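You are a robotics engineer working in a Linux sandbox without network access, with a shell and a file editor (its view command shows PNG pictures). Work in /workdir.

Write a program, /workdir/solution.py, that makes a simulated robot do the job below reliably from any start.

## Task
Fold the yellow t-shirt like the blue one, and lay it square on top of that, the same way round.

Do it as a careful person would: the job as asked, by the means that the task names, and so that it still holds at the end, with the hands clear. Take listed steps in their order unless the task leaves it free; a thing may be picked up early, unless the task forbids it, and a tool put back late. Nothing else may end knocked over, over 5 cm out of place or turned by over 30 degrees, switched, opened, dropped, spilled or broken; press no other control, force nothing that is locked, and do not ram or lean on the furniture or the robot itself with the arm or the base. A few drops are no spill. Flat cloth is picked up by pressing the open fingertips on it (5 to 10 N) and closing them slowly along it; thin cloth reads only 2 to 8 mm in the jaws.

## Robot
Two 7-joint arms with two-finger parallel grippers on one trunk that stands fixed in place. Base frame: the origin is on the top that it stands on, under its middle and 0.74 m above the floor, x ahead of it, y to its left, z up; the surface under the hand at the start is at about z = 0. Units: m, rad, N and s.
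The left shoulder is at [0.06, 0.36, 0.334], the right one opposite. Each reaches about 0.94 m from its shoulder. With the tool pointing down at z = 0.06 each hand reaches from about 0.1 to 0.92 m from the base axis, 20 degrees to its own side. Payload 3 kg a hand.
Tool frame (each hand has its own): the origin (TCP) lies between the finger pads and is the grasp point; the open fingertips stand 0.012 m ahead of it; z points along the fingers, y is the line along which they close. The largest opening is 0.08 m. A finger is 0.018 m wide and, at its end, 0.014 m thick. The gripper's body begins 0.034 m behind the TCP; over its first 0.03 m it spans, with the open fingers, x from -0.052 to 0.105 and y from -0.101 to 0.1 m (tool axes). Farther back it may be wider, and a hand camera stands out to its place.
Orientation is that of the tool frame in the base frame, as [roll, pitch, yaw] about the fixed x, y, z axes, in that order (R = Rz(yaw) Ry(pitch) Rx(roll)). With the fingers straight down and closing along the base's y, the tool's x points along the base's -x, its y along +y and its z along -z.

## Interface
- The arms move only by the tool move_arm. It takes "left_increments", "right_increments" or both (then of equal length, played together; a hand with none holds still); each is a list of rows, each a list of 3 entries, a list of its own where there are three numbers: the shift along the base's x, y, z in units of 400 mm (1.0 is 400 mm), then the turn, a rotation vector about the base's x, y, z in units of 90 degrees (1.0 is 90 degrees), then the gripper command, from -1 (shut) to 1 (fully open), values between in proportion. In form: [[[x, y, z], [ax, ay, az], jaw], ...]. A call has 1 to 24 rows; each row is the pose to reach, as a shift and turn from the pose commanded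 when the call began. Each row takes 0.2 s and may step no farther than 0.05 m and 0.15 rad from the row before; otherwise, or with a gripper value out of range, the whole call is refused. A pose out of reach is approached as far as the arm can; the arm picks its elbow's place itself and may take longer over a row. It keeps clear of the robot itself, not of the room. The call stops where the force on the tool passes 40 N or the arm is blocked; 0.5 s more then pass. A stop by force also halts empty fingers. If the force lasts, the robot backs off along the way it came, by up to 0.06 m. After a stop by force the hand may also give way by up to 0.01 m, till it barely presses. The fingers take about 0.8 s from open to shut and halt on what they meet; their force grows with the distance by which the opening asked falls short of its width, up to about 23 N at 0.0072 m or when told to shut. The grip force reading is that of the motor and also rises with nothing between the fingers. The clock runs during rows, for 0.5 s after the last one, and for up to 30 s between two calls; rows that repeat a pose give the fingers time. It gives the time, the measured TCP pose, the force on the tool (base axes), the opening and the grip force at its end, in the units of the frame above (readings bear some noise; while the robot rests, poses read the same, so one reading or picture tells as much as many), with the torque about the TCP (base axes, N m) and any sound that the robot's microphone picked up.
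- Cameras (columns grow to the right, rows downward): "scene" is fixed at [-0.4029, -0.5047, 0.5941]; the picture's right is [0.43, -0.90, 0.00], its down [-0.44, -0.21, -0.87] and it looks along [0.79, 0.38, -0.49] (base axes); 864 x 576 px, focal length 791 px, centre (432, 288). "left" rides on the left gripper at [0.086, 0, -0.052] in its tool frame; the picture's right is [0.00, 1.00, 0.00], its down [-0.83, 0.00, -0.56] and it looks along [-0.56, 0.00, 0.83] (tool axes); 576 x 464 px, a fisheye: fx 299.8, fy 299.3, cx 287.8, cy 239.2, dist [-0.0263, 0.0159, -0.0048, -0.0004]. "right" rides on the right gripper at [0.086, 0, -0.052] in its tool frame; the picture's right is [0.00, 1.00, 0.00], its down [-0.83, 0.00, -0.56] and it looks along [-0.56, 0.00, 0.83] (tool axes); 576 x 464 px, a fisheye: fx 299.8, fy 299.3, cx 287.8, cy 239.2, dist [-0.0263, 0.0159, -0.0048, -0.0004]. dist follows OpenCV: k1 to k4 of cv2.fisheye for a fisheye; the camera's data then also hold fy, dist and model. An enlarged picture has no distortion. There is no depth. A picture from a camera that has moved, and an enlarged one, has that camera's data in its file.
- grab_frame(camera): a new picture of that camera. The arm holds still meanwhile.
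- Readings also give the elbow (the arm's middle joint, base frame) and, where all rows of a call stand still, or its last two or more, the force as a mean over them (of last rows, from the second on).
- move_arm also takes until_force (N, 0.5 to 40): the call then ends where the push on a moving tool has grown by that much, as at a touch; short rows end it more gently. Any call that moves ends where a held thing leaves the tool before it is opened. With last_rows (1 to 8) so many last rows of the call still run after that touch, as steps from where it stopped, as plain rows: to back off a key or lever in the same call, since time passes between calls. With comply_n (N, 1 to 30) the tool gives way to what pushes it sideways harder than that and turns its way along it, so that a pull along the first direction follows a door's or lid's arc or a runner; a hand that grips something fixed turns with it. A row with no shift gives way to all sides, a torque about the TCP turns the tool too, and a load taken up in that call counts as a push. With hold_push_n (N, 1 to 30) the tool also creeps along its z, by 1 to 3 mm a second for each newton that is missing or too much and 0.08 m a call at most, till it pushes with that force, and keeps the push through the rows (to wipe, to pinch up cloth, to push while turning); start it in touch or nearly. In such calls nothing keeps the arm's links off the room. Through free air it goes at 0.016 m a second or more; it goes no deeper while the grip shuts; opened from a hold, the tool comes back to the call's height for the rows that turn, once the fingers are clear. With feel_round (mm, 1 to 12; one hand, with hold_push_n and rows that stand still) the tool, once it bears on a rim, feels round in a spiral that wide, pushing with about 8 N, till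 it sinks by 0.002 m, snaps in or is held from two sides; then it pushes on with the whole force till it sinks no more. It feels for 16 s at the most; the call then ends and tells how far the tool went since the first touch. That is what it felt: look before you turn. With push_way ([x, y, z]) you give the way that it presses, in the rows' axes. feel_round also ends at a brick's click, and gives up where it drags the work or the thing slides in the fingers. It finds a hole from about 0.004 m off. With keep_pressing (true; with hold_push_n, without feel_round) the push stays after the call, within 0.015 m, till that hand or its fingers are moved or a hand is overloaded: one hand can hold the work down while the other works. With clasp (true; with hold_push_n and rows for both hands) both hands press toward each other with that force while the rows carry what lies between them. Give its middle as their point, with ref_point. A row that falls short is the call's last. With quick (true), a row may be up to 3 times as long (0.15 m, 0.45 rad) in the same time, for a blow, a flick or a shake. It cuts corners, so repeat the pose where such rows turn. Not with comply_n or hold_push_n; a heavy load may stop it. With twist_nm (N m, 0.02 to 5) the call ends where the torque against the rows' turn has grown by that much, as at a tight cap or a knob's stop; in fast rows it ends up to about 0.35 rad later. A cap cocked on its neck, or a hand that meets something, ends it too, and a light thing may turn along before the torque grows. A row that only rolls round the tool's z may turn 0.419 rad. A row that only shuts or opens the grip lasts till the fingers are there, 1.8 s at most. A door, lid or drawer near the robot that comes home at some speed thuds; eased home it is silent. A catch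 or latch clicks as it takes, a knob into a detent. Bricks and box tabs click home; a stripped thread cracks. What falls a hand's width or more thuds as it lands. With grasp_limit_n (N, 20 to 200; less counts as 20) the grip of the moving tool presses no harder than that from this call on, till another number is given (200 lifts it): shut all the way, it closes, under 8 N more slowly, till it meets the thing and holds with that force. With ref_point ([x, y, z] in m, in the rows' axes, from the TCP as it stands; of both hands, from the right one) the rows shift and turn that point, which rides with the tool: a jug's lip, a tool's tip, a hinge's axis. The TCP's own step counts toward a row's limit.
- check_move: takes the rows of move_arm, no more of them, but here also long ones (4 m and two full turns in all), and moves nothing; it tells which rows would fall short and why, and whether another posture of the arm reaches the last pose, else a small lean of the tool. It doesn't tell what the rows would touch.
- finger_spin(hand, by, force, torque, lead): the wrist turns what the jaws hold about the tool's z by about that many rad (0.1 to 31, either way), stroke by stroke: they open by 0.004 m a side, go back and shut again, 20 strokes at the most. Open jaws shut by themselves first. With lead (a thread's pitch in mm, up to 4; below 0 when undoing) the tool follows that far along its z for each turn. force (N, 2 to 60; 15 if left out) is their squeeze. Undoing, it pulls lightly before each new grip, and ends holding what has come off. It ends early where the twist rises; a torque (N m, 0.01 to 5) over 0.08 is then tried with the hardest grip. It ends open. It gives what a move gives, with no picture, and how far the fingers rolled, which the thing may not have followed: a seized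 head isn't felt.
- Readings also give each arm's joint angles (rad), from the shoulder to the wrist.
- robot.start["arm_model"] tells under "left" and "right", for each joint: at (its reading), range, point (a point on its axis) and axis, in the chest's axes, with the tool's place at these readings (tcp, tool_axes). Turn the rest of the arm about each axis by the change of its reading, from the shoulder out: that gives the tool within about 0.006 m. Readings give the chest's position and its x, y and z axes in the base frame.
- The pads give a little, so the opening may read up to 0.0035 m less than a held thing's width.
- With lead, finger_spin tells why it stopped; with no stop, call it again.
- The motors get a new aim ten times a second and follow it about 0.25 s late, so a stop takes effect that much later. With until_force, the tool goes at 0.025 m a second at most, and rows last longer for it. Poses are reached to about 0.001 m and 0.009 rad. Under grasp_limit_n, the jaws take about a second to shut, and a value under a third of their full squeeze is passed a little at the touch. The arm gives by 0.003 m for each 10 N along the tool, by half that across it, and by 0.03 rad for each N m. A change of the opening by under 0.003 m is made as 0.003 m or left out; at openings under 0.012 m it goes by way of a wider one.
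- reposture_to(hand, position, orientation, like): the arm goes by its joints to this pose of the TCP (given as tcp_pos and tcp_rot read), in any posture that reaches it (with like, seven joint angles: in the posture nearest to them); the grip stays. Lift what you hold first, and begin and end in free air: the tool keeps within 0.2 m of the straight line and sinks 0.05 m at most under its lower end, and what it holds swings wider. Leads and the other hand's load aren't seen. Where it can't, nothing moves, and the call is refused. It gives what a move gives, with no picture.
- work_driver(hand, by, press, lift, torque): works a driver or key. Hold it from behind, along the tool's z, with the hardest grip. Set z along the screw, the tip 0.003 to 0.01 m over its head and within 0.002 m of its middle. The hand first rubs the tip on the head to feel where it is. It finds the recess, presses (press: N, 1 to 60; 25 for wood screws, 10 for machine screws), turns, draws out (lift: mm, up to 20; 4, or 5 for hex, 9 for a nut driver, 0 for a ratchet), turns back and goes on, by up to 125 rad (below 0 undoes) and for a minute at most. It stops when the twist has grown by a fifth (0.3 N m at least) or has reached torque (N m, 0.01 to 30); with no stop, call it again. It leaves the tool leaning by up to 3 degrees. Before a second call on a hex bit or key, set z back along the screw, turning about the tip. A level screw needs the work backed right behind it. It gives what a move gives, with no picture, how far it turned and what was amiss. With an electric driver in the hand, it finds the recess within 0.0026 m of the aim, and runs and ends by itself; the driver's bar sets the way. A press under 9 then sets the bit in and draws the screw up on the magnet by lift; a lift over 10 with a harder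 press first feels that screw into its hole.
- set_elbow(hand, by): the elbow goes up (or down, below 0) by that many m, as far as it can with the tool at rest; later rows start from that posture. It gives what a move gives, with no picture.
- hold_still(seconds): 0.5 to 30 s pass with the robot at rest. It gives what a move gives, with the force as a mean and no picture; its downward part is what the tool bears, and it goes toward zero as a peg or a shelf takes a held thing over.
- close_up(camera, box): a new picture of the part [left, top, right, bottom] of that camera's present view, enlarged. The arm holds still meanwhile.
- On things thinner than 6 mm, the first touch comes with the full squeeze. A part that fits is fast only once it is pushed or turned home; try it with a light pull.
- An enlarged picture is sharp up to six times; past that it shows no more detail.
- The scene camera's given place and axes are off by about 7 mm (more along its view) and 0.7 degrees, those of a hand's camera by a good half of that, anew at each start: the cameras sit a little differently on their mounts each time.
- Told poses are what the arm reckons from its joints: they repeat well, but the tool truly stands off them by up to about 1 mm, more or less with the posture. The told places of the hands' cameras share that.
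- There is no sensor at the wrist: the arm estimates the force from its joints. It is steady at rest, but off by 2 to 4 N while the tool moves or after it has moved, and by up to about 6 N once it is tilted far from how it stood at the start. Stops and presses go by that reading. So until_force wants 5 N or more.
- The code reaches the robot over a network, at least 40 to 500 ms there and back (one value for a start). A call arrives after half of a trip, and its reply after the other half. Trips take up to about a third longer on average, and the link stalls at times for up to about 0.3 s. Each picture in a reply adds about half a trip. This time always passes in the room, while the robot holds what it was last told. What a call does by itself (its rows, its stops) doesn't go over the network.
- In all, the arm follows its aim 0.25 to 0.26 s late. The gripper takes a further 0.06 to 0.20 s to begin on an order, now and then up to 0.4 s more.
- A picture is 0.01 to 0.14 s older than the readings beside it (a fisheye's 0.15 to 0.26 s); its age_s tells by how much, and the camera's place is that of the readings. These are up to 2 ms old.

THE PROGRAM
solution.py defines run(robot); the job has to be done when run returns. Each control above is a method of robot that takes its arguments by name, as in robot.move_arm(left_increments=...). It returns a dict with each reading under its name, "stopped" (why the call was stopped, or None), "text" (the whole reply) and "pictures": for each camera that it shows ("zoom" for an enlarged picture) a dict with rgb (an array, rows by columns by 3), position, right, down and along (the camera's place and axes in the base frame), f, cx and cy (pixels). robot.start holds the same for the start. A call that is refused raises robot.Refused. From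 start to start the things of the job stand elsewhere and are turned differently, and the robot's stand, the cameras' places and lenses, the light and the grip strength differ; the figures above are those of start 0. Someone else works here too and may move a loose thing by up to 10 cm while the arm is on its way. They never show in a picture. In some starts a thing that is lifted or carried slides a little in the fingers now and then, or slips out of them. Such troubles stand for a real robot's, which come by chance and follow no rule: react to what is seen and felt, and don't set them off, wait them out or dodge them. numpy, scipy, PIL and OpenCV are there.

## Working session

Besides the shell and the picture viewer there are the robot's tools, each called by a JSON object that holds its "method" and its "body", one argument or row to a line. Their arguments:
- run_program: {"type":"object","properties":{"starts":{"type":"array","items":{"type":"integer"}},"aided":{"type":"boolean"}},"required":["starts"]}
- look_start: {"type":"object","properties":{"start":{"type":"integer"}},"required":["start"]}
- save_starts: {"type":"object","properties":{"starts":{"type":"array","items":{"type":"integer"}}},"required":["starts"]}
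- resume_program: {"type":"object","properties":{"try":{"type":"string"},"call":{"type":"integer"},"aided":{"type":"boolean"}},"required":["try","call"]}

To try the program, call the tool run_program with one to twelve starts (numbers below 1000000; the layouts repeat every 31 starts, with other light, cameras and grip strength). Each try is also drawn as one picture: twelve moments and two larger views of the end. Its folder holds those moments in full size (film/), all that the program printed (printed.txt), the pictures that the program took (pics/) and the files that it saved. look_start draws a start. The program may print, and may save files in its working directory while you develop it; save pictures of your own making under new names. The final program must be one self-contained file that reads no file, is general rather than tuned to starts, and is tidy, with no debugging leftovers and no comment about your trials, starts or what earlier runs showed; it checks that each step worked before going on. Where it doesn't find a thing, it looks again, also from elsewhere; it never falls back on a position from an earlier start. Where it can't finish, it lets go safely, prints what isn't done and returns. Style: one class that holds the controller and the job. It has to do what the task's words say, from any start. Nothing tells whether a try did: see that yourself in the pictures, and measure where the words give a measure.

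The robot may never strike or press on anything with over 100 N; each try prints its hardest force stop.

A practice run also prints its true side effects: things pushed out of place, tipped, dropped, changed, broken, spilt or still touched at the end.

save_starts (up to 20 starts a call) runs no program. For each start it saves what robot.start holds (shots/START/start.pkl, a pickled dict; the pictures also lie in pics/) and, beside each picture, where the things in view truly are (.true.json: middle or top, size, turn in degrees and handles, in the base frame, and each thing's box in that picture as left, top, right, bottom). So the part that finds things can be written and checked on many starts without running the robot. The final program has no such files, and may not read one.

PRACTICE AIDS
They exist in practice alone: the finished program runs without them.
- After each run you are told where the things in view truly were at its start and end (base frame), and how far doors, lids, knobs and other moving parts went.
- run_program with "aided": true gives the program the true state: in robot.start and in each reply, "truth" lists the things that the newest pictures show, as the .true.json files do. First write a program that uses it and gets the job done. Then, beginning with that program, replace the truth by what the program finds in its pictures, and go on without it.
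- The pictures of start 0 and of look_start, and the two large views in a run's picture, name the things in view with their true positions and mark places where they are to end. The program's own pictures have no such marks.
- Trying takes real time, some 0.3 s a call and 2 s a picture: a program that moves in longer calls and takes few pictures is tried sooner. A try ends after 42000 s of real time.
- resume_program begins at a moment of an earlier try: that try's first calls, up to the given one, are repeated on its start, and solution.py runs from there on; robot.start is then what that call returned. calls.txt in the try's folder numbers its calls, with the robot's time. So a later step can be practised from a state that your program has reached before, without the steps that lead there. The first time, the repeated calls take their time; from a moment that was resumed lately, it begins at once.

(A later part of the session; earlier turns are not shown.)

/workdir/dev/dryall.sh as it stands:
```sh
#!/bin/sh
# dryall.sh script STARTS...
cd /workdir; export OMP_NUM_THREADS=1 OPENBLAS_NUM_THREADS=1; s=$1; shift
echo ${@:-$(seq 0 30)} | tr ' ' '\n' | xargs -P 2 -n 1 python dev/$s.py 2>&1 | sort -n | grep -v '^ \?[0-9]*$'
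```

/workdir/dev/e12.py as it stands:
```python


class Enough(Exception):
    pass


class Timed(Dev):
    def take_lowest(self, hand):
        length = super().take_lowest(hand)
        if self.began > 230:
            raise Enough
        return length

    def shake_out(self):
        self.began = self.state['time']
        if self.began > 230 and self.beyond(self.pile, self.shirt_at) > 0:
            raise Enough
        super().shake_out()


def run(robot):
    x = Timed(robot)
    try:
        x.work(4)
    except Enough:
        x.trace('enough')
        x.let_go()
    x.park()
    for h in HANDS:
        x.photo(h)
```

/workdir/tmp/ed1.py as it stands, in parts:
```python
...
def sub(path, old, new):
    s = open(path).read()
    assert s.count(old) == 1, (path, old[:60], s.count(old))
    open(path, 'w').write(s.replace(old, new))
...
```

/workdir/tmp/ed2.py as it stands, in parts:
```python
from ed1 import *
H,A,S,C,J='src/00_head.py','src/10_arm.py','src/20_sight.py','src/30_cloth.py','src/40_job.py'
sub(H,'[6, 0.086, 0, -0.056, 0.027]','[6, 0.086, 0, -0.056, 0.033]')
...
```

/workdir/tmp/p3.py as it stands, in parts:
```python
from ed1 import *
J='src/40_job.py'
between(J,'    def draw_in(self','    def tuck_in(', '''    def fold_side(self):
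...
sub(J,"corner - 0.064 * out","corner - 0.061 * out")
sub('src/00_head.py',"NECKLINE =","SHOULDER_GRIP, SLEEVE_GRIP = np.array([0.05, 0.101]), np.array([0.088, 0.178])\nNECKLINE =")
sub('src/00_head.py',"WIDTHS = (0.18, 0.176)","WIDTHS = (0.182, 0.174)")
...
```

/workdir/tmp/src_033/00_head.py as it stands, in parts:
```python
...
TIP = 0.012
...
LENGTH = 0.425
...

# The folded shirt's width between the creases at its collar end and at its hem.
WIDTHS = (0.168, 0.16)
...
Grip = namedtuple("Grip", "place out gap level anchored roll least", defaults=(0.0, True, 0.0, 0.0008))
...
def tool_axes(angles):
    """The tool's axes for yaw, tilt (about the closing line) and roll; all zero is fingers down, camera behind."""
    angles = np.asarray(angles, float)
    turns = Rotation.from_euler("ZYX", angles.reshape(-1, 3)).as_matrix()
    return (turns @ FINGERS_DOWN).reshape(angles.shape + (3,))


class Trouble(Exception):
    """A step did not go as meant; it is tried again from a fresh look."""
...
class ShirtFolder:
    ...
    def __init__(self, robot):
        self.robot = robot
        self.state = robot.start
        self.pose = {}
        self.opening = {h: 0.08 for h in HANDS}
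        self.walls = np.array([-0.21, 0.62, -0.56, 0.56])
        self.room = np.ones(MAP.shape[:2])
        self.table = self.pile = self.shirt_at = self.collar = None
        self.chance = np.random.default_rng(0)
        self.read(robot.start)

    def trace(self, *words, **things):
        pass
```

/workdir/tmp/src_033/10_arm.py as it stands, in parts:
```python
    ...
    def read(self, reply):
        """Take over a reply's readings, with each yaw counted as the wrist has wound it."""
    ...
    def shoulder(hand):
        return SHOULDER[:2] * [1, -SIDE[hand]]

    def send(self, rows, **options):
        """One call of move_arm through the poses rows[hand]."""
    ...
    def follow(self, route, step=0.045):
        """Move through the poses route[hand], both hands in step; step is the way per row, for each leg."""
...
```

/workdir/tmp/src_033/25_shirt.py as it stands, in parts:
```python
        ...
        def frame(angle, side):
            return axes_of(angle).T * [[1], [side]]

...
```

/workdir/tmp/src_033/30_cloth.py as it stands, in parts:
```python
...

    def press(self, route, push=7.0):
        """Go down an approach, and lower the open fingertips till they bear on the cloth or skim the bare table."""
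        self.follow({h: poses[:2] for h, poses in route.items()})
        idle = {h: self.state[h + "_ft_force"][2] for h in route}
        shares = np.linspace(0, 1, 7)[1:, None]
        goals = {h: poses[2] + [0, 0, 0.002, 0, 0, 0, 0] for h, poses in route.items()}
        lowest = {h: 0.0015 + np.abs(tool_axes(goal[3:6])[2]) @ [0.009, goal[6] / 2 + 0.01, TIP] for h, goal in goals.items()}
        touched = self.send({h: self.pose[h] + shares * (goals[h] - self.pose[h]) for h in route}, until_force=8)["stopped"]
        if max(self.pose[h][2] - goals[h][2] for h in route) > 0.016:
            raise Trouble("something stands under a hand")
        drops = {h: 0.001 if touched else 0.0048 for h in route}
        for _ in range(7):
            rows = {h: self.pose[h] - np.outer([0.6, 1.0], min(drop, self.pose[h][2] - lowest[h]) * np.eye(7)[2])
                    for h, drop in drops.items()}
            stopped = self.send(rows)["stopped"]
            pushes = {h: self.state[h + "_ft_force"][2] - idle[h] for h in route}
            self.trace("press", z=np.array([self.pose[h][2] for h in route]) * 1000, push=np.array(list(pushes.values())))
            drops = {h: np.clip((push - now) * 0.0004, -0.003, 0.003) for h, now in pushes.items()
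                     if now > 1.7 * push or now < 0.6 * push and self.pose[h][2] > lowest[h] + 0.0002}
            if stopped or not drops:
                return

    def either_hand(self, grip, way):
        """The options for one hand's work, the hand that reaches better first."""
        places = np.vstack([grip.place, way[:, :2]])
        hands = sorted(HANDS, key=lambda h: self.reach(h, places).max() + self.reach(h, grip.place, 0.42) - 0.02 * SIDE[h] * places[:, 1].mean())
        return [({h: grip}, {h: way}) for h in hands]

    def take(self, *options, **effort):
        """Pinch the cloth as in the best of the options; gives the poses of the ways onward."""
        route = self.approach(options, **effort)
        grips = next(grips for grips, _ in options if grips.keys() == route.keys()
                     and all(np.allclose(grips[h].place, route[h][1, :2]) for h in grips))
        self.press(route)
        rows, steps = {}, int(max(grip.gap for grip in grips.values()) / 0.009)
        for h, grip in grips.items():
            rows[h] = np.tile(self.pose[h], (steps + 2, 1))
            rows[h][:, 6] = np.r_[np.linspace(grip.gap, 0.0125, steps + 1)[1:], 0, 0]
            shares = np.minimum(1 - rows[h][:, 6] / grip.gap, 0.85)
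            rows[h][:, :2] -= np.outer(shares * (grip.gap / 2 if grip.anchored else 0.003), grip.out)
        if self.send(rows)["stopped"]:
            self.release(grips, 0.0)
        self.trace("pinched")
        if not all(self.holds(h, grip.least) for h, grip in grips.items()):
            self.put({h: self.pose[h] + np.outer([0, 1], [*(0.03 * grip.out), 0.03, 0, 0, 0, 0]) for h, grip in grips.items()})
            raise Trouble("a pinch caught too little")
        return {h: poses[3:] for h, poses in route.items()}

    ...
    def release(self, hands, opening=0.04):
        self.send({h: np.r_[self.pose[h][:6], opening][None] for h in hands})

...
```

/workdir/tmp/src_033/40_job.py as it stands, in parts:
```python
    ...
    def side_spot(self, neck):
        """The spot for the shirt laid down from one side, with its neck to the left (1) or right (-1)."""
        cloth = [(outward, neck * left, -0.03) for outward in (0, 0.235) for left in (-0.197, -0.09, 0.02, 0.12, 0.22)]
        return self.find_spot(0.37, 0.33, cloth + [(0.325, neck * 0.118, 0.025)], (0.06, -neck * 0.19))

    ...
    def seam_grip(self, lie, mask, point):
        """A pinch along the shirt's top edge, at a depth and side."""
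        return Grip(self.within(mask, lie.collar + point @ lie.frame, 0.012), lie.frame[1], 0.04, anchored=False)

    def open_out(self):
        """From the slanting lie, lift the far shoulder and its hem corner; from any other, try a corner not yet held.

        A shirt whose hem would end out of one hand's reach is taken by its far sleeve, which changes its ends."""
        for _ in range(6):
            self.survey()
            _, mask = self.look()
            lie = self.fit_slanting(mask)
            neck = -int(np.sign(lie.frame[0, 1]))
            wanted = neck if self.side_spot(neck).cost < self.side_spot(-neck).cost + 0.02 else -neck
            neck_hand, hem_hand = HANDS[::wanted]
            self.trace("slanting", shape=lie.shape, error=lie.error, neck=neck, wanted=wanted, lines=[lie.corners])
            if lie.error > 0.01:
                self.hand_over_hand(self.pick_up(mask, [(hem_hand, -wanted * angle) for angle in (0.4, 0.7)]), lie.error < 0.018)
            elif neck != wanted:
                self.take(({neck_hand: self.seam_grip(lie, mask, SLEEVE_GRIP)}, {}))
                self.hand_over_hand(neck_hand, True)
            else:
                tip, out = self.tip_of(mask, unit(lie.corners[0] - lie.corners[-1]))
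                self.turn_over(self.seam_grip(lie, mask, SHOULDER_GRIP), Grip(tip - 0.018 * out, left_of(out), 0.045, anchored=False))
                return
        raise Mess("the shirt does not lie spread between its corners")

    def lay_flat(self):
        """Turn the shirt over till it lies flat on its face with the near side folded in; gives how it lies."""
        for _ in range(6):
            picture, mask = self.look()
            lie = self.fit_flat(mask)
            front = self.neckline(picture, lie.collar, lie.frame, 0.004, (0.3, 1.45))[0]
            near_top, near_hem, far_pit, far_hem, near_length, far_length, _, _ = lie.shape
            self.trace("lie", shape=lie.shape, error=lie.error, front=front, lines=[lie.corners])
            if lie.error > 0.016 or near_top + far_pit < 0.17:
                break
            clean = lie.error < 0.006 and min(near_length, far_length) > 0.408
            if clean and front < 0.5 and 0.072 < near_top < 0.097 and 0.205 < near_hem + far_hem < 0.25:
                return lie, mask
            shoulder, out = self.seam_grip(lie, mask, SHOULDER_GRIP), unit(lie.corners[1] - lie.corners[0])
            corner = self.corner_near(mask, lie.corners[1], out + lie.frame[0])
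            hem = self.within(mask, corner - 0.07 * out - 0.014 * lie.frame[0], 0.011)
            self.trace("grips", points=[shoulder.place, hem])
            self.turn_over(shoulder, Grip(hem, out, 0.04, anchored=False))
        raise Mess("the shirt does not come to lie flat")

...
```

View /workdir/tmp/a.png

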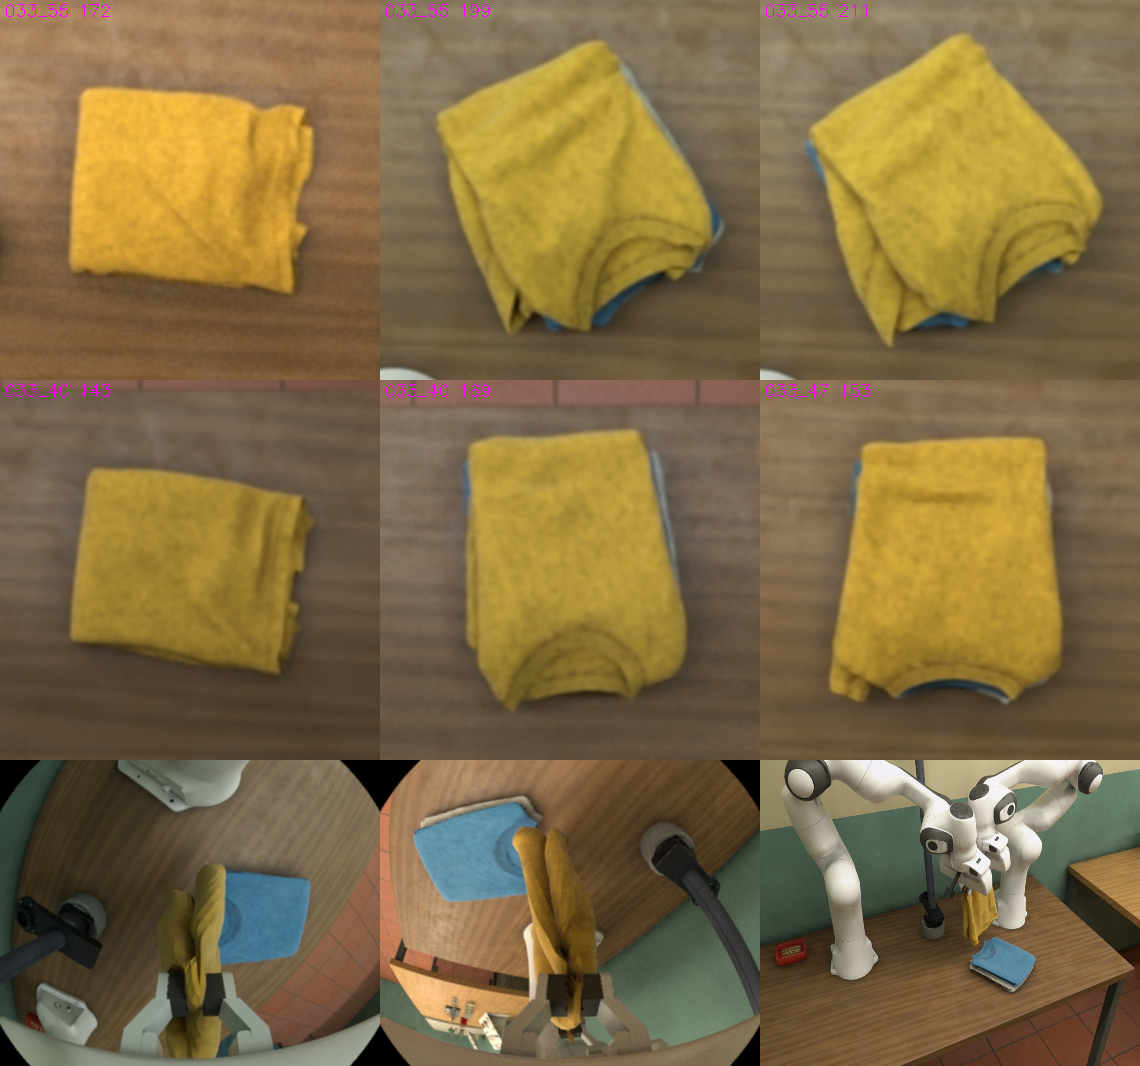

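```bash
cd /workdir && for f in runs/02[5-9]_start*/log.txt runs/03*_start*/log.txt; do grep -h " slanting \| lie shape\|span=" $f | sed 's/ l:\[.*q=\[[^]]*\]//' | awk -v f=${f:5:12} '/span=/{sp=$NF} /slanting/{if(p)print p; sub(/^ *[0-9.]+ +[0-9]+ slanting /,""); p=f" "sp" "$0; next} /lie shape/{if(p){sub(/^ *[0-9.]+ +[0-9]+ lie shape=/,""); print p" -> "$0; p=""}} END{if(p)print p}'; done | cut -c1-240
```

```text
025_start11/ span=0.529 shape=[ 0.416  0.162  0.107 -0.24   0.059  1.049  0.     0.28 ] error=0.008 -> [0.094 0.171 0.149 0.11  0.408 0.436 0.066 0.876] error=0.004 front=0.25
025_start19/ span=0.529 shape=[ 0.442  0.133  0.061 -0.218 -0.041  1.087 -0.023  0.271] error=0.006 -> [0.089 0.146 0.143 0.114 0.415 0.433 0.019 0.957] error=0.004 front=0.315
025_start25/ span=0.521 shape=[ 0.394  0.173  0.089 -0.217  0.033  1.09  -0.042  0.276] error=0.008 -> [0.093 0.159 0.159 0.127 0.404 0.43  0.202 0.264] error=0.005 front=0.294
025_start29/ span=0.529 shape=[ 0.417  0.177  0.055 -0.224 -0.033  1.097 -0.023  0.29 ] error=0.006 -> [0.089 0.136 0.154 0.125 0.392 0.429 0.041 0.615] error=0.005 front=1.0
025_start5/l span=0.529 shape=[ 0.432  0.131  0.085 -0.214  0.042  1.064 -0.097  0.284] error=0.006 -> [0.075 0.155 0.148 0.112 0.403 0.428 0.105 0.801] error=0.004 front=0.338
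025_start8/l span=0.521 shape=[ 0.379  0.209  0.083 -0.232  0.008  1.066 -0.177  0.273] error=0.012
025_start8/l span=0.506 shape=[ 0.424  0.137  0.074 -0.213 -0.139  1.069 -0.11   0.286] error=0.007 -> [0.082 0.179 0.14  0.104 0.421 0.428 0.061 0.864] error=0.004 front=0.262
028_start11/ span=0.515 shape=[ 0.38   0.166  0.093 -0.258 -0.147  1.112 -0.097  0.312] error=0.011 neck=1.0 crosswise=False
028_start11/ span=0.481 shape=[ 0.362  0.15   0.064 -0.232  0.02   1.094 -0.006  0.283] error=0.01 neck=1.0 crosswise=False
028_start11/ span=0.476 shape=[ 0.417  0.194  0.067 -0.111 -0.16   1.063 -0.217  0.282] error=0.014 neck=1.0 crosswise=False
028_start11/ span=0.526 shape=[ 0.434  0.212  0.011 -0.094 -0.278  1.075  0.326  0.301] error=0.015 neck=1.0 crosswise=False
028_start11/ span=0.487 shape=[ 0.43   0.16   0.05  -0.123  0.134  1.125  0.005  0.275] error=0.007 neck=1.0 crosswise=False -> [0.08  0.154 0.148 0.112 0.412 0.439 0.008 0.96 ] error=0.004 front=0.746
028_start12/ span=0.521 shape=[ 0.426  0.199 -0.009 -0.104 -0.18   1.119  0.253  0.278] error=0.013 neck=1.0 crosswise=False
028_start12/ span=0.502 shape=[ 0.435  0.192  0.045 -0.145  0.159  1.097 -0.027  0.286] error=0.008 neck=1.0 crosswise=False -> [0.094 0.155 0.154 0.113 0.408 0.439 0.022 0.889] error=0.004 front=0.883
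028_start13/ span=0.529 shape=[ 0.444  0.169  0.098 -0.238 -0.096  1.068 -0.014  0.28 ] error=0.008 neck=-1.0 crosswise=True
028_start13/ span=0.474 shape=[ 0.424  0.165  0.046 -0.109 -0.1    0.866 -0.178  0.257] error=0.013 neck=1.0 crosswise=False
028_start13/ span=0.483 shape=[ 0.426  0.161  0.048 -0.163 -0.269  1.03  -0.207  0.303] error=0.007 neck=1.0 crosswise=False -> [ 0.078  0.14   0.159  0.147  0.399  0.411 -0.221  0.379] error=0.004 front=0.387
028_start22/ span=0.507 shape=[ 0.412  0.172  0.061 -0.185  0.123  1.059  0.034  0.28 ] error=0.004 neck=-1.0 crosswise=False -> [0.084 0.151 0.153 0.127 0.409 0.434 0.095 0.739] error=0.004 front=0.3
028_start5/l span=0.518 shape=[ 0.359  0.184  0.076 -0.233  0.089  1.099 -0.092  0.282] error=0.011 neck=-1.0 crosswise=False
028_start5/l span=0.469 shape=[ 0.377  0.134  0.109 -0.257 -0.288  1.152 -0.192  0.314] error=0.011 neck=1.0 crosswise=True
028_start5/l span=0.472 shape=[ 0.412  0.175  0.039 -0.139  0.142  1.104 -0.013  0.277] error=0.008 neck=1.0 crosswise=True
028_start5/l span=0.507 shape=[ 0.396  0.228  0.044 -0.101 -0.542  0.877  0.34   0.282] error=0.02 neck=1.0 crosswise=True
028_start5/l span=0.53 shape=[ 0.444  0.155  0.082 -0.203 -0.346  1.096 -0.077  0.278] error=0.011 neck=1.0 crosswise=True
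028_start5/l span=0.493 shape=[ 0.419  0.18   0.055 -0.161 -0.031  0.99   0.073  0.279] error=0.006 neck=-1.0 crosswise=False -> [ 0.017  0.103  0.161 -0.019  0.435  0.334  0.066  1.363] error=0.03 front=0.288
028_start8/l span=0.529 shape=[ 0.432  0.134  0.077 -0.227 -0.279  1.065  0.052  0.281] error=0.007 neck=-1.0 crosswise=False -> [0.083 0.157 0.152 0.119 0.416 0.435 0.127 0.601] error=0.004 front=0.32
032_start31/ span=0.524 shape=[ 0.435  0.17   0.046 -0.166  0.183  1.099  0.064  0.281] error=0.004 neck=1 wanted=1 -> [0.089 0.137 0.147 0.114 0.401 0.429 0.048 0.941] error=0.004 front=1.0
032_start42/ span=0.526 shape=[ 0.441  0.149  0.087 -0.229 -0.131  1.142 -0.089  0.282] error=0.01 neck=1 wanted=1 -> [0.092 0.159 0.142 0.129 0.414 0.42  0.071 0.96 ] error=0.003 front=0.259
032_start43/ span=0.53 shape=[ 0.408  0.157  0.077 -0.199 -0.138  1.164 -0.132  0.279] error=0.008 neck=1 wanted=1 -> [0.085 0.13  0.148 0.111 0.391 0.35  0.055 0.953] error=0.009 front=0.232
032_start45/ span=0.513 shape=[ 0.409  0.152  0.055 -0.151  0.011  1.111  0.     0.278] error=0.009 neck=1 wanted=1 -> [ 0.024  0.088  0.151 -0.011  0.434  0.344  0.208  1.062] error=0.028 front=0.227
032_start45/ span=0.501 shape=[ 0.416  0.152  0.047 -0.18   0.048  1.109  0.009  0.283] error=0.006 neck=1 wanted=1 -> [0.094 0.143 0.154 0.112 0.396 0.434 0.011 0.82 ] error=0.004 front=0.232
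032_start50/ span=0.487 shape=[ 0.403  0.129  0.118 -0.271 -0.08   1.031 -0.204  0.3  ] error=0.013 neck=-1 wanted=1
032_start50/ span=0.505 shape=[ 0.414  0.144  0.072 -0.208 -0.235  1.117 -0.09   0.28 ] error=0.007 neck=1 wanted=1 -> [0.08  0.111 0.15  0.085 0.382 0.404 0.084 0.911] error=0.007 front=0.237
033_start33/ span=0.47 shape=[ 0.413  0.205  0.024 -0.074  0.362  0.864  0.306  0.269] error=0.009 neck=1 wanted=1 -> [ 0.125  0.082  0.172  0.069  0.393  0.386  0.232 -0.279] error=0.015 front=0.158
033_start40/ span=0.527 shape=[ 0.432  0.138  0.084 -0.223 -0.194  1.095  0.007  0.281] error=0.005 neck=-1 wanted=-1 -> [0.084 0.15  0.142 0.096 0.405 0.428 0.071 0.867] error=0.004 front=0.271
033_start47/ span=0.5 shape=[ 0.364  0.201  0.081 -0.224  0.025  1.038  0.002  0.28 ] error=0.009 neck=-1 wanted=-1 -> [0.085 0.179 0.153 0.119 0.411 0.433 0.095 0.712] error=0.004 front=0.21
033_start55/ span=0.523 shape=[ 0.428  0.153 -0.009 -0.126  0.149  1.067  0.236  0.288] error=0.007 neck=-1 wanted=-1 -> [0.081 0.18  0.144 0.1   0.402 0.433 0.098 0.991] error=0.006 front=0.243
033_start56/ span=0.525 shape=[ 0.393  0.174  0.101 -0.214  0.062  1.057 -0.075  0.279] error=0.007 neck=-1 wanted=-1 -> [0.087 0.155 0.157 0.116 0.4   0.426 0.141 0.457] error=0.004 front=0.365
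033_start60/ span=0.529 shape=[ 0.414  0.164  0.081 -0.208 -0.106  1.088 -0.112  0.279] error=0.007 neck=-1 wanted=-1 -> [0.086 0.131 0.157 0.137 0.421 0.428 0.073 0.642] error=0.003 front=0.94
```

```bash
cd /workdir && cat > dev/spikes2.py <<'E'
import re,glob,numpy as np,sys
num=lambda s:np.array(s.replace(',',' ').split(),float)
rows=[]
for f in sorted(glob.glob('runs/0[2-9][0-9]_start*/log.txt')):
    if int(f[5:8])<int(sys.argv[1]): continue
    stop={}
    for l in open(f):
        m=re.search(r'\((left|right) hand\): the force on the tool passed its limit at (\d+)',l)
        if m: stop[m[1][0]]=int(m[2])
        if ' pinched ' in l:
            for h,p,w,q in re.findall(r'([lr]):\[([^]]*)\] F\[[^]]*\] w=([\d.]+) q=\[([^]]*)\]',l):
                p,q=num(p),num(q)
                r=np.hypot(p[0]-.06,abs(p[1]-(.36 if h=='l' else -.36)))
                if p[2]<.07 and (r<.37 or h in stop): rows.append((round(r,3),f[5:16],h,q[3],p[2],p[4],p[5],float(w),stop.get(h,0)))
            stop={}
        elif 'TROUBLE' in l: stop={}
for r in sorted(rows): print(*r)
E
python dev/spikes2.py 21
```

```text
0.259 028_start11 r 2.9 0.015 0.276 0.001 0.0049 0
0.26 023_start5/ r 2.9 0.015 -0.339 -0.004 0.0041 40
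0.262 025_start11 l 2.9 0.015 0.328 0.002 0.0028 0
0.264 032_start43 r 2.9 0.015 0.242 -0.006 0.003 0
0.273 023_start24 r 2.8 0.014 -0.253 0.001 0.004 109
0.274 032_start31 r 3.0 0.014 0.082 -0.004 0.005 0
0.279 024_start12 l 2.9 0.015 0.232 -0.002 0.0047 0
0.288 021_start8/ r 2.9 0.014 -0.154 0.004 0.0044 40
0.289 023_start3/ r 2.8 0.014 0.235 0.002 0.0034 62
0.3 023_start24 r 2.9 0.013 -0.059 0.002 0.0035 60
0.301 032_start31 r 2.9 0.016 0.0 0.104 0.004 0
0.303 025_start19 l 2.7 0.017 0.36 -0.004 0.0038 0
0.306 028_start11 r 2.9 0.017 0.086 0.103 0.0038 0
0.307 032_start43 r 2.9 0.017 -0.045 0.105 0.0043 0
0.309 032_start42 r 2.9 0.059 0.016 -0.116 0.0032 0
0.311 021_start0/ r 2.9 0.018 -0.04 -0.006 0.007 0
0.314 028_start12 r 2.9 0.017 0.018 0.109 0.0035 0
0.316 021_start0/ r 2.9 0.013 -0.004 0.018 0.003 43
0.317 032_start42 r 2.9 0.017 -0.033 0.105 0.0038 0
0.317 032_start42 r 2.9 0.058 -0.002 -0.109 0.0035 0
0.319 032_start42 r 2.9 0.057 0.003 -0.112 0.0024 0
0.321 021_start26 l 2.9 0.013 0.064 -0.004 0.0034 0
0.326 021_start8/ r 2.9 0.013 -0.003 -0.002 0.0034 80
0.327 032_start43 r 2.9 0.058 0.003 0.103 0.0033 0
0.328 024_start9/ r 2.9 0.013 0.003 0.002 0.0046 0
0.328 024_start9/ r 2.9 0.015 0.009 0.004 0.0038 0
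0.328 032_start42 r 2.9 0.057 0.007 -0.108 0.0042 0
0.328 033_start33 r 2.9 0.014 0.0 0.002 0.0043 0
0.33 028_start8/ r 2.8 0.018 -0.089 -0.112 0.0074 0
0.332 028_start5/ r 2.9 0.017 -0.009 0.002 0.0078 0
0.333 021_start28 l 2.9 0.017 0.094 -0.008 0.0086 0
0.335 021_start17 r 2.9 0.012 0.009 0.001 0.0034 0
0.335 023_start13 l 2.7 0.013 -0.002 0.001 0.0031 40
0.335 023_start24 r 2.8 0.013 0.091 0.001 0.0037 0
0.335 028_start12 r 2.9 0.014 0.002 0.006 0.0051 49
0.337 024_start13 l 2.8 0.015 0.082 0.002 0.0047 0
0.338 021_start28 r 2.9 0.015 0.016 -0.014 0.0082 52
0.341 021_start8/ r 2.6 0.019 -0.501 -0.004 0.0025 0
0.341 025_start29 r 2.8 0.015 0.056 -0.008 0.0038 0
0.341 025_start8/ r 2.8 0.015 -0.005 0.002 0.0044 0
0.341 033_start55 r 2.8 0.015 0.007 -0.002 0.0043 69
0.342 023_start3/ r 2.8 0.013 0.056 0.001 0.004 0
0.343 025_start11 l 2.9 0.016 -0.038 -0.055 0.0046 0
0.345 025_start25 r 2.4 0.018 0.698 -0.049 0.0039 0
0.346 023_start13 l 2.8 0.013 0.118 -0.002 0.0035 0
0.347 021_start0/ r 2.8 0.02 0.036 0.002 0.0025 0
0.347 023_start12 r 2.8 0.013 0.084 -0.001 0.0043 0
0.351 024_start12 l 2.7 0.022 0.595 0.114 0.0031 0
0.352 021_start26 r 2.8 0.017 -0.01 -0.009 0.0055 0
0.352 033_start55 r 2.5 0.019 -0.487 0.105 0.004 0
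0.354 025_start19 l 2.6 0.018 -0.45 -0.04 0.0042 0
0.355 025_start29 r 2.8 0.02 0.066 0.07 0.0099 0
0.356 028_start8/ r 2.6 0.019 -0.405 0.115 0.0032 0
0.356 032_start31 r 2.8 0.058 -0.005 -0.116 0.0032 0
0.356 032_start42 r 2.8 0.014 0.061 -0.004 0.0038 0
0.356 033_start56 r 2.8 0.015 -0.006 0.006 0.0044 0
0.357 025_start8/ r 2.4 0.018 0.726 -0.046 0.0046 0
0.359 021_start26 r 2.8 0.017 -0.004 -0.007 0.0038 0
0.359 033_start56 r 2.8 0.015 0.004 -0.002 0.0036 0
0.359 033_start56 r 2.8 0.016 0.005 0.0 0.0044 70
0.361 033_start60 r 2.8 0.015 0.007 0.001 0.0045 0
0.362 025_start29 r 2.7 0.021 -0.368 0.081 0.0087 0
0.362 028_start22 r 2.6 0.019 -0.351 0.11 0.0027 0
0.363 033_start47 r 2.4 0.02 0.642 -0.108 0.0034 0
0.364 025_start29 r 2.5 0.018 -0.464 0.055 0.0 0
0.364 025_start29 r 2.6 0.018 -0.405 0.051 0.0027 0
0.364 033_start56 r 2.8 0.015 -0.002 0.002 0.004 0
0.365 024_start13 l 2.6 0.022 -0.333 -0.117 0.0043 0
0.365 025_start19 l 2.7 0.02 0.104 -0.102 0.0042 0
0.366 033_start56 r 2.8 0.015 0.005 -0.002 0.0044 0
0.367 025_start29 r 2.7 0.02 0.042 0.084 0.0091 0
0.368 021_start28 r 2.8 0.017 -0.007 0.002 0.0082 0
0.368 033_start40 r 2.4 0.019 0.592 -0.112 0.0032 0
0.368 033_start60 r 2.8 0.015 -0.003 0.001 0.0045 0
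0.369 021_start0/ r 2.8 0.022 -0.007 0.001 0.0072 0
0.369 024_start9/ r 2.5 0.021 -0.451 0.114 0.0011 0
0.369 025_start5/ r 2.5 0.018 -0.389 0.051 0.0061 0
0.369 028_start22 r 2.8 0.015 0.0 0.004 0.0039 0
0.37 021_start0/ r 2.8 0.018 -0.01 -0.004 0.0055 0
0.372 033_start55 r 2.7 0.015 -0.019 0.004 0.005 58
0.383 033_start60 r 2.7 0.015 -0.004 0.001 0.003 54
0.384 021_start17 r 2.7 0.015 -0.002 0.007 0.0036 59
0.384 024_start24 r 2.7 0.015 0.005 0.002 0.0043 48
0.384 025_start25 r 2.7 0.015 0.002 0.001 0.0043 53
0.385 033_start40 r 2.7 0.015 0.0 -0.002 0.0042 57
0.389 033_start56 r 2.7 0.015 -0.007 -0.002 0.0044 52
0.39 032_start50 l 2.7 0.015 -0.012 -0.0 0.0036 52
0.392 028_start5/ r 2.7 0.015 -0.005 -0.002 0.0037 49
0.392 033_start60 r 2.7 0.015 -0.007 -0.004 0.0042 50
0.396 028_start5/ r 2.7 0.015 0.005 0.0 0.0034 52
0.428 021_start0/ l 2.6 0.014 -0.002 -0.004 0.0027 45
0.43 023_start12 r 2.6 0.017 0.007 0.005 0.0059 51
0.443 033_start33 r 2.5 0.015 0.002 -0.002 0.0033 57
0.511 023_start5/ l 2.3 0.013 0.0 0.001 0.0043 40
```

```bash
cd /workdir && cat > dev/aims.py <<'E'
import re,glob,numpy as np,sys
num=lambda s:np.array(s.replace(',',' ').split(),float)
out=[]
for f in sorted(glob.glob('runs/03[2-9]_start*/log.txt')):
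    seq=[]; touched=False; stop={}
    for l in open(f):
        if ' plan ' in l: seq=[]; touched=False; stop={}
        if 'as much as was asked' in l: touched=True
        m=re.search(r'\((left|right) hand\): the force on the tool passed its limit at (\d+)',l)
        if m: stop[m[1][0]]=(int(m[2]),len(seq))
        m=re.search(r'press z=\[([^]]*)\] push=\[([^]]*)\]',l)
        if m: seq.append((num(m[1]),num(m[2])))
        if ' pinched ' in l and seq and len(seq[0][0])==2 and not touched:
            for i,(h,p,w,q) in enumerate(re.findall(r'([lr]):\[([^]]*)\] F\[[^]]*\] w=([\d.]+) q=\[([^]]*)\]',l)):
                p=num(p); r=np.hypot(p[0]-.06,abs(p[1]-(.36 if h=='l' else -.36)))
                if abs(p[5])>.03 or abs(p[4])>.1: continue
                aim=13.5; s=''
                for z,F in seq:
                    z,F=z[i],F[i]; s+=f' [{z-aim:.1f}mm {F:.1f}N]'
                    if F>11.9 or F<4.2 and z>13.7: aim-=min(np.clip((7-F)*.4,-3,3),z-13.5)
                out.append((round(r,3),h,round(float(w)*1e3,1),stop.get(h,''),s))
for o in sorted(out,key=lambda o:o[0])[:60]: print(*o)
E
python dev/aims.py
```

```text
0.274 r 5.0   [1.4mm 2.4N] [2.8mm 2.3N] [3.3mm 0.9N]
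0.328 r 4.3   [0.1mm 0.7N] [0.1mm 0.6N]
0.341 r 4.3 (69, 5)  [1.4mm 3.5N] [2.5mm 15.2N] [0.1mm 1.6N] [1.5mm 3.4N] [3.0mm 2.3N] [5.1mm 1.0N]
0.356 r 3.8   [0.7mm 2.0N] [1.3mm 3.0N]
0.356 r 4.4   [1.9mm 5.9N]
0.359 r 3.6   [1.5mm 4.8N]
0.359 r 4.4 (70, 1)  [1.9mm 0.6N] [3.3mm 6.8N]
0.361 r 4.5   [1.6mm 6.2N]
0.364 r 4.0   [1.7mm 2.1N] [3.1mm 4.3N] [3.5mm 3.9N] [4.5mm 4.5N]
0.366 r 4.4   [1.5mm 6.2N] [1.6mm 5.3N]
0.368 r 4.5   [1.4mm 11.7N]
0.372 r 5.0 (58, 2)  [1.8mm 3.3N] [3.2mm 3.1N] [5.2mm -0.8N]
0.376 r 4.0   [1.4mm 5.4N] [1.4mm 5.5N]
0.378 l 2.0   [4.0mm 10.4N] [3.9mm 12.2N] [2.0mm 8.9N] [2.9mm 2.5N]
0.381 r 3.0   [1.5mm 4.2N] [1.4mm 4.5N]
0.383 r 3.0 (54, 1)  [2.1mm 3.7N] [2.5mm 2.0N]
0.385 l 4.0   [1.6mm 4.2N] [1.6mm 4.0N] [2.5mm 7.8N]
0.385 r 4.2 (57, 2)  [1.4mm 1.0N] [2.3mm 7.2N]
0.389 r 4.4 (52, 5)  [1.6mm 4.1N] [2.4mm 15.7N] [0.1mm 0.4N] [1.7mm 3.0N] [3.0mm 10.5N]
0.39 l 3.6 (52, 3)  [1.4mm 3.9N] [2.5mm 3.6N] [3.5mm 16.4N] [1.7mm 2.2N]
0.391 r 3.8   [1.5mm 2.2N] [2.8mm 4.6N]
0.392 r 4.2 (50, 2)  [1.3mm 2.6N] [2.9mm 1.4N] [5.1mm -0.8N]
0.393 r 5.1   [1.3mm 3.0N] [2.5mm 3.9N] [3.2mm 12.2N] [2.7mm -1.2N] [4.1mm 1.4N] [5.2mm 6.1N] [5.2mm 5.3N]
0.397 r 4.2   [1.5mm 4.2N] [1.6mm 4.1N] [2.4mm 12.6N] [0.5mm 4.4N]
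0.4 l 4.0   [1.3mm 5.7N]
0.4 l 3.6   [1.3mm 3.0N] [2.5mm 4.6N]
0.402 r 3.7   [1.0mm 7.4N]
0.402 r 4.3   [1.7mm 2.6N] [3.1mm 4.5N]
0.407 r 4.3   [2.3mm 2.6N] [3.9mm 5.4N]
0.409 r 4.3   [1.5mm 6.0N]
0.422 l 4.3   [1.6mm 3.8N] [2.6mm 8.0N]
0.422 r 3.0   [1.3mm 1.8N] [2.4mm 4.2N] [2.4mm 4.2N]
0.425 l 4.0   [1.4mm 4.2N] [1.3mm 5.5N]
0.428 r 3.5   [1.6mm 1.6N] [2.8mm 5.7N] [2.8mm 4.8N] [2.8mm 4.7N]
0.43 r 3.7   [1.3mm 5.5N]
0.431 l 4.0   [1.3mm 4.7N]
0.431 r 3.8   [1.7mm 2.9N] [3.0mm 5.5N] [3.0mm 7.0N] [3.0mm 7.0N] [3.0mm 7.0N]
0.436 l 4.6   [1.6mm 1.5N] [2.8mm 6.0N]
0.437 r 4.5   [1.3mm 3.1N] [2.6mm 3.4N] [3.6mm 7.9N]
0.443 r 3.3 (57, 3)  [1.7mm 2.8N] [3.4mm 3.6N] [4.8mm 2.9N] [6.2mm 6.8N]
0.443 r 2.0   [1.5mm 4.9N]
0.444 r 4.3   [1.4mm 5.1N] [1.4mm 4.9N]
0.445 r 4.2   [1.2mm 4.4N]
0.453 l 3.8   [2.0mm 4.2N]
0.453 l 4.6   [1.1mm 3.4N] [2.0mm 6.3N]
0.459 l 2.9   [0.2mm 1.0N] [0.4mm 0.9N] [0.8mm 0.9N] [1.2mm 0.9N] [0.4mm 1.0N]
0.46 l 4.3   [1.5mm 3.1N] [2.8mm 6.9N]
0.461 r 2.9   [0.9mm 1.3N] [1.6mm 3.0N] [2.1mm 6.0N]
0.463 l 2.9   [1.1mm 4.1N] [2.1mm 6.2N] [2.1mm 6.6N]
0.469 r 3.0   [1.2mm 2.7N] [2.2mm 4.5N] [2.1mm 5.4N] [2.1mm 5.3N]
0.469 r 2.6   [1.6mm 5.7N] [1.5mm 6.1N]
0.477 l 3.5   [0.2mm -0.7N] [0.3mm -0.7N] [0.6mm -0.6N] [-0.1mm -0.2N]
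0.482 r 5.9   [3.6mm 7.0N] [3.6mm 7.3N]
0.483 r 2.8   [1.1mm 6.7N] [1.1mm 6.2N]
0.486 r 4.6   [1.1mm 2.0N] [1.8mm 4.5N]
0.486 l 5.2   [0.9mm 2.2N] [1.5mm 3.7N] [2.0mm 6.2N] [2.3mm 1.1N] [2.9mm 2.7N] [3.4mm 2.9N] [3.8mm 4.4N]
0.493 l 4.3   [-0.5mm 0.6N] [-0.3mm 0.6N] [-0.3mm 0.6N] [-0.3mm 0.4N] [-0.3mm 0.6N] [-0.3mm 0.1N]
0.505 r 4.2   [1.4mm 2.5N] [2.6mm 5.2N]
0.507 l 4.4   [1.0mm 0.8N] [1.6mm 2.7N] [2.2mm 3.3N] [2.7mm 4.2N]
0.512 r 4.3   [1.5mm 5.1N]
```

```bash
cd /workdir && cat tmp/ed1.py | head -20; cat > tmp/e34.py <<'E'
from ed1 import sub, between
C,J='src/30_cloth.py','src/40_job.py'
s=open(C).read()
a=s.index('    def press(self'); b=s.index('    def either_hand')
s=s[:a]+'''    def press(self, route, push=6.0):
        """Go down an approach, and lower the open fingertips till they bear on the cloth or skim the bare table.

        The force reading wavers on a hard top, so a push is also judged by how far the arm gives under it."""
        self.follow({h: poses[:2] for h, poses in route.items()})
        idle = {h: self.state[h + "_ft_force"][2] for h in route}
        shares = np.linspace(0, 1, 7)[1:, None]
        goals = {h: poses[2] + [0, 0, 0.002, 0, 0, 0, 0] for h, poses in route.items()}
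        lowest = {h: 0.0015 + np.abs(tool_axes(goal[3:6])[2]) @ [0.009, goal[6] / 2 + 0.01, TIP] for h, goal in goals.items()}
        gives = {h: 0.0008 * np.linalg.norm(goal[:2] - self.shoulder(h)) for h, goal in goals.items()}
        touched = self.send({h: self.pose[h] + shares * (goals[h] - self.pose[h]) for h in route}, until_force=8)["stopped"]
        if max(self.pose[h][2] - goals[h][2] for h in route) > 0.016:
            raise Trouble("something stands under a hand")
        aims = {h: (self.pose if touched else goals)[h][2] for h in route}
        drops = {h: 0.001 if touched else 0.0042 for h in route}
        for _ in range(8):
            drops = {h: min(drop, self.pose[h][2] - lowest[h]) for h, drop in drops.items()}
            aims = {h: aim - drops.get(h, 0) for h, aim in aims.items()}
            if self.send({h: self.pose[h] - np.outer([0.6, 1.0], drop * np.eye(7)[2]) for h, drop in drops.items()})["stopped"]:
                raise Trouble("a hand met the table too hard")
            pushes = {h: max(self.state[h + "_ft_force"][2] - idle[h], (self.pose[h][2] - aims[h]) / gives[h]) for h in route}
            self.trace("press", z=np.array([self.pose[h][2] for h in route]) * 1000, push=np.array([self.state[h + "_ft_force"][2] - idle[h] for h in route]), gave=np.array([self.pose[h][2] - aims[h] for h in route]) * 1000)
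            drops = {h: np.clip((push - now) * gives[h], -0.0015, 0.003) for h, now in pushes.items()
                     if now > 1.7 * push or now < 0.7 * push and self.pose[h][2] > lowest[h] + 0.0002}
            if not drops:
                return

'''+s[b:]
open(C,'w').write(s)
sub(C,'''            self.release(grips, 0.0)
''','''            raise Trouble("a hand met the table too hard")
''')
sub(J,'for outward in (0, 0.235) for left','for outward in (0, 0.08, 0.16, 0.235)\n                 for left')
sub(J,'if lie.error > 0.01:','if lie.error > 0.01 or lie.shape[3] > -0.1:')
sub(J,'''lie.frame[1], 0.04, anchored=False)''','''lie.frame[1], 0.04, anchored=False,
                    least=BOTH_LAYERS)''')
sub(J,'Grip(hem, out, 0.04, anchored=False))','Grip(hem, out, 0.04, anchored=False, least=BOTH_LAYERS))\n            self.face_up = -self.face_up')
sub(J,'''anchored=False))
                return
''','''anchored=False))
                self.face_up = 0.0
                return
''')
sub(J,'''gives how it lies."""
        for _ in range(6):''','''gives how it lies.

        Each turn changes the face, so what the neckline shows is added up over all looks."""
        far_lengths = [LENGTH]
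        for _ in range(7):''')
sub(J,'''            if lie.error > 0.016 or near_top + far_pit < 0.17:
''','''            self.face_up += front - 0.37
            far_lengths.append(far_length)
            if lie.error > 0.016 or near_top + far_pit < 0.17 or max(far_lengths[-2:]) < 0.398:
''')
sub(J,'clean and front < 0.5 and','clean and self.face_up < 0 and')
sub('src/00_head.py','''        self.chance =''','''        self.face_up = 0.0
        self.chance =''')
sub('src/00_head.py','''# The folded shirt's width''','''# The jaws read more than this when a pinch has caught the shirt's front and back.
BOTH_LAYERS = 0.0026
# The folded shirt's width''')
E
PYTHONPATH=tmp python tmp/e34.py && dev/build.sh dev/e12.py && dev/dryall.sh dryearly 0 9
```

```text
import re
def sub(path, old, new):
    s = open(path).read()
    assert s.count(old) == 1, (path, old[:60], s.count(old))
    open(path, 'w').write(s.replace(old, new))
def between(path, start, end, new):
    s = open(path).read()
    i = s.index(start); j = s.index(end, i + 1) if end else len(s)
    open(path, 'w').write(s[:i] + new + s[j:])
    ^^^^^^^
    ^^^^^^^
    mid,ang=x.spot
    mid,ang=x.spot
  File "/workdir/dev/dryearly.py", line 53, in <module>
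  File "/workdir/dev/dryearly.py", line 53, in <module>
Traceback (most recent call last):
Traceback (most recent call last):
ValueError: too many values to unpack (expected 2)
ValueError: too many values to unpack (expected 2)
```

```bash
cd /workdir && sed -i 's/mid,ang=x.spot/mid,ang,_=x.spot/' dev/dryearly.py && dev/dryall.sh dryearly 0 9 && timeout 500 dev/dryall.sh dryall 9 28
```

```text
 0 | shake cost 1.6 worst 2 noway 0 2s | open1 cost 3.4 worst 3 noway 0 6s | open-1 cost 1.9 worst 2 noway 0 4s
 9 | shake cost 0.1 worst 0 noway 0 2s | open1 cost 0.1 worst 0 noway 0 2s FAIL (flip) | open-1 cost 0.5 worst 1 noway 0 4s
28 neck 1 dc 0.003 spot [0.27 0.02] -0.00 | half 0.1 6.9 0.0 cost 6.9 worst 6 tilt 0.65 noway 0 5s at [0.36 0.09] | stack 15.7 0.0 0.0 10.8 end [-1.3, -0.4, 0.4, 1.9, -0.2, -0.4] c [10.8] cost 15.7 worst 15 tilt 0.69 noway 0 30s
```

```bash
cd /workdir && export OMP_NUM_THREADS=1; time timeout 400 python dev/dryall.py 9 2>&1 | tail -5; sed -n 1,200p dev/dryall.py | tail -32
```

```text
        if w[0]=='plan': s.seen.append((k['cost'],k['worst']))
        if w[0]=='film': return
        if w[0]=='folding': s.note+=f" end {np.round(k['end'],1).tolist()} c {[round(float(c),1) for c,_ in s.seen]}"
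        if w[0]=='stages': s.note+=f" st{np.round(k['best'],2).tolist()}"
        k.pop('view',None); super().trace(*w,**k)
only=os.environ.get('ONLY','')
for n in map(int,sys.argv[1:]):
    d=f'/workdir/tmp/dry_start{n}'; os.makedirs(d,exist_ok=True); os.chdir(d)
    if os.path.exists('log.txt'): os.remove('log.txt')
    x=S(Mock(n)); x.noway=x.worst=0; x.note=''; x.survey()
    neck=int(os.environ.get('NECK',1)); (mid,ang,c)=x.side_spot(neck); c-=x.side_spot(-neck).cost; line=f'{n:2d} neck {neck} dc {c:.3f} spot {mid.round(2)} {ang:.2f}'
    if c>0.02: continue
    out=along(ang); down=-neck*left_of(out); fr=np.array([down,out]); collar=mid-0.233*down+0.088*out
    flat=np.array([(0.425,-.088),(0.425,.15),*x.far_sleeve(.15,0,1),(0.028,-.088)])
    x.mask=poly(collar+flat@fr)&(MAP[...,0]<x.table[0]+.015)
    def step(name,f):
        global line
        x.noway=x.worst=x.tilt=x.top=0; x.note=''; t=time.time()
        if only and name not in only: return True
        try: f(); ok=''
        except Trouble as e: ok=' FAIL '+str(e)
        line+=f" | {name}{x.note} cost {x.top:.1f} worst {x.worst*1e3:.0f} tilt {x.tilt:.2f} noway {x.noway} {time.time()-t:.0f}s{ok}" if (ok or x.noway or x.worst>.009 or x.tilt>.55 or name in ('half','stack')) else ''
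        x.opening={h:.04 for h in HANDS}; x.read(x.robot.reply())
        return not ok
    step('side',x.fold_side)
    x.collar=heading(-down)
    x.mask=poly(collar+np.array([(0.42,-.083),(0.42,.08),(.028,.083),*COLLAR,(.028,-.088)])@fr)
    step('half',x.fold_in_half)
    x.mask=poly(x.rim_of(Box(x.shirt_at,x.collar,.207,.172))); line+=f' at {x.shirt_at.round(2)}'
    step('stack',x.stack)

    print(line,flush=True)
real	0m0.873s
user	0m0.772s
sys	0m0.105s
```

{"method": "run_program", "body": {
  "starts": [73,90,37,44,86,91],
  "aided": true
}}

```text
start 73: the program ran to its end; ended at 455 s after 178 calls; force stops 0; side effects: none; picture: runs/034_start73/film.png
truly, at the start (base frame, m): yellow t-shirt middle [0.149, -0.141, 0.022], its own corners (two of the hem, then the upper outer ends) [[0.098, -0.163, 0.003], [0.154, -0.136, 0.002], [0.18, -0.204, 0.001], [0.109, -0.025, 0.002]], the middle of its top edge [0.196, -0.108, 0.002], 22% lying open; folded blue t-shirt middle [0.305, -0.464, 0.031], turned -122.0 degrees; folded white t-shirt middle [0.313, -0.461, 0.01], turned -124.0 degrees
truly, at the end (base frame, m): yellow t-shirt middle [0.395, 0.161, 0.021], its own corners (two of the hem, then the upper outer ends) [[0.389, -0.003, 0.025], [0.329, -0.001, 0.01], [0.384, 0.189, 0.014], [0.433, 0.172, 0.044]], the middle of its top edge [0.459, 0.156, 0.006], 26% lying open

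start 90: the program ran to its end; ended at 471 s after 183 calls; force stops 0; side effects: none; picture: runs/034_start90/film.png
truly, at the start (base frame, m): yellow t-shirt middle [0.198, -0.153, 0.022], its own corners (two of the hem, then the upper outer ends) [[0.143, -0.161, 0.003], [0.203, -0.149, 0.002], [0.212, -0.222, 0.001], [0.188, -0.031, 0.002]], the middle of its top edge [0.252, -0.133, 0.002], 22% lying open; folded blue t-shirt middle [0.287, -0.544, 0.031], turned -105.0 degrees; folded white t-shirt middle [0.296, -0.544, 0.01], turned -107.0 degrees; wooden peg middle [0.516, 0.34, 0.012], turned -87.0 degrees
truly, at the end (base frame, m): yellow t-shirt middle [0.344, -0.057, 0.039], its own corners (two of the hem, then the upper outer ends) [[0.312, -0.055, 0.002], [0.361, -0.088, 0.001], [0.34, -0.049, 0.065], [0.395, -0.047, 0.063]], the middle of its top edge [0.388, 0.004, 0.012], 15% lying open

start 37: the program ran to its end; ended at 589 s after 246 calls; force stops 0; side effects: none; picture: runs/034_start37/film.png
truly, at the start (base frame, m): yellow t-shirt middle [0.17, 0.088, 0.022], its own corners (two of the hem, then the upper outer ends) [[0.12, 0.064, 0.003], [0.174, 0.094, 0.002], [0.203, 0.026, 0.001], [0.124, 0.202, 0.002]], the middle of its top edge [0.215, 0.124, 0.002], 22% lying open; wooden peg middle [0.516, 0.64, 0.012], turned -87.0 degrees; wooden peg middle [0.54, 0.64, 0.012], turned 88.0 degrees; peg tin middle [0.54, 0.64, 0.018], turned -90.0 degrees; wooden peg middle [0.563, 0.64, 0.012], turned -92.0 degrees
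truly, at the end (base frame, m): yellow t-shirt middle [0.412, 0.262, 0.022], its own corners (two of the hem, then the upper outer ends) [[0.424, 0.057, 0.002], [0.389, 0.205, 0.011], [0.386, 0.306, 0.01], [0.333, 0.198, 0.001]], the middle of its top edge [0.406, 0.354, 0.004], 29% lying open

start 44: the program ran to its end; ended at 331 s after 139 calls; force stops 0; side effects: none; picture: runs/034_start44/film.png
truly, at the start (base frame, m): yellow t-shirt middle [0.222, 0.056, 0.022], its own corners (two of the hem, then the upper outer ends) [[0.185, 0.015, 0.003], [0.223, 0.063, 0.002], [0.277, 0.013, 0.001], [0.135, 0.143, 0.001]], the middle of its top edge [0.249, 0.107, 0.002], 22% lying open; wooden peg middle [0.516, 0.54, 0.012], turned -87.0 degrees; wooden peg middle [0.54, 0.54, 0.012], turned 88.0 degrees; peg tin middle [0.54, 0.54, 0.018], turned -90.0 degrees; wooden peg middle [0.563, 0.54, 0.012], turned -92.0 degrees; folded blue t-shirt middle [0.301, -0.221, 0.031], turned -98.0 degrees; folded white t-shirt middle [0.311, -0.224, 0.01], turned -101.0 degrees
truly, at the end (base frame, m): yellow t-shirt middle [0.336, 0.304, 0.011], its own corners (two of the hem, then the upper outer ends) [[0.301, 0.415, 0.015], [0.241, 0.114, 0.01], [0.383, 0.317, 0.015], [0.531, 0.333, 0.001]], the middle of its top edge [0.363, 0.443, 0.002], 39% lying open

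start 86: the program ran to its end; ended at 451 s after 168 calls; force stops 0; side effects: none; picture: runs/034_start86/film.png
truly, at the start (base frame, m): yellow t-shirt middle [0.208, -0.097, 0.022], its own corners (two of the hem, then the upper outer ends) [[0.245, -0.056, 0.003], [0.207, -0.104, 0.002], [0.153, -0.054, 0.001], [0.295, -0.185, 0.002]], the middle of its top edge [0.181, -0.148, 0.002], 21% lying open; folded blue t-shirt middle [0.296, 0.181, 0.031], turned 121.0 degrees; folded white t-shirt middle [0.291, 0.176, 0.01], turned 119.0 degrees
truly, at the end (base frame, m): yellow t-shirt middle [0.336, -0.378, 0.008], its own corners (two of the hem, then the upper outer ends) [[0.281, -0.175, 0.002], [0.352, -0.186, 0.002], [0.529, -0.425, 0.003], [0.348, -0.479, 0.025]], the middle of its top edge [0.316, -0.568, 0.002], 63% lying open

start 91: the program ran to its end; ended at 513 s after 198 calls; force stops 0; side effects: none; picture: runs/034_start91/film.png
truly, at the start (base frame, m): yellow t-shirt middle [0.227, -0.143, 0.022], its own corners (two of the hem, then the upper outer ends) [[0.281, -0.128, 0.003], [0.222, -0.148, 0.002], [0.205, -0.076, 0.001], [0.25, -0.263, 0.002]], the middle of its top edge [0.176, -0.169, 0.002], 22% lying open
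truly, at the end (base frame, m): yellow t-shirt middle [0.243, 0.072, 0.055], its own corners (two of the hem, then the upper outer ends) [[0.137, 0.071, 0.043], [0.198, 0.183, 0.046], [0.231, 0.139, 0.051], [0.232, 0.141, 0.064]], the middle of its top edge [0.154, 0.136, 0.043], 27% lying open
Done: the yellow shirt lies folded on the blue one.
```

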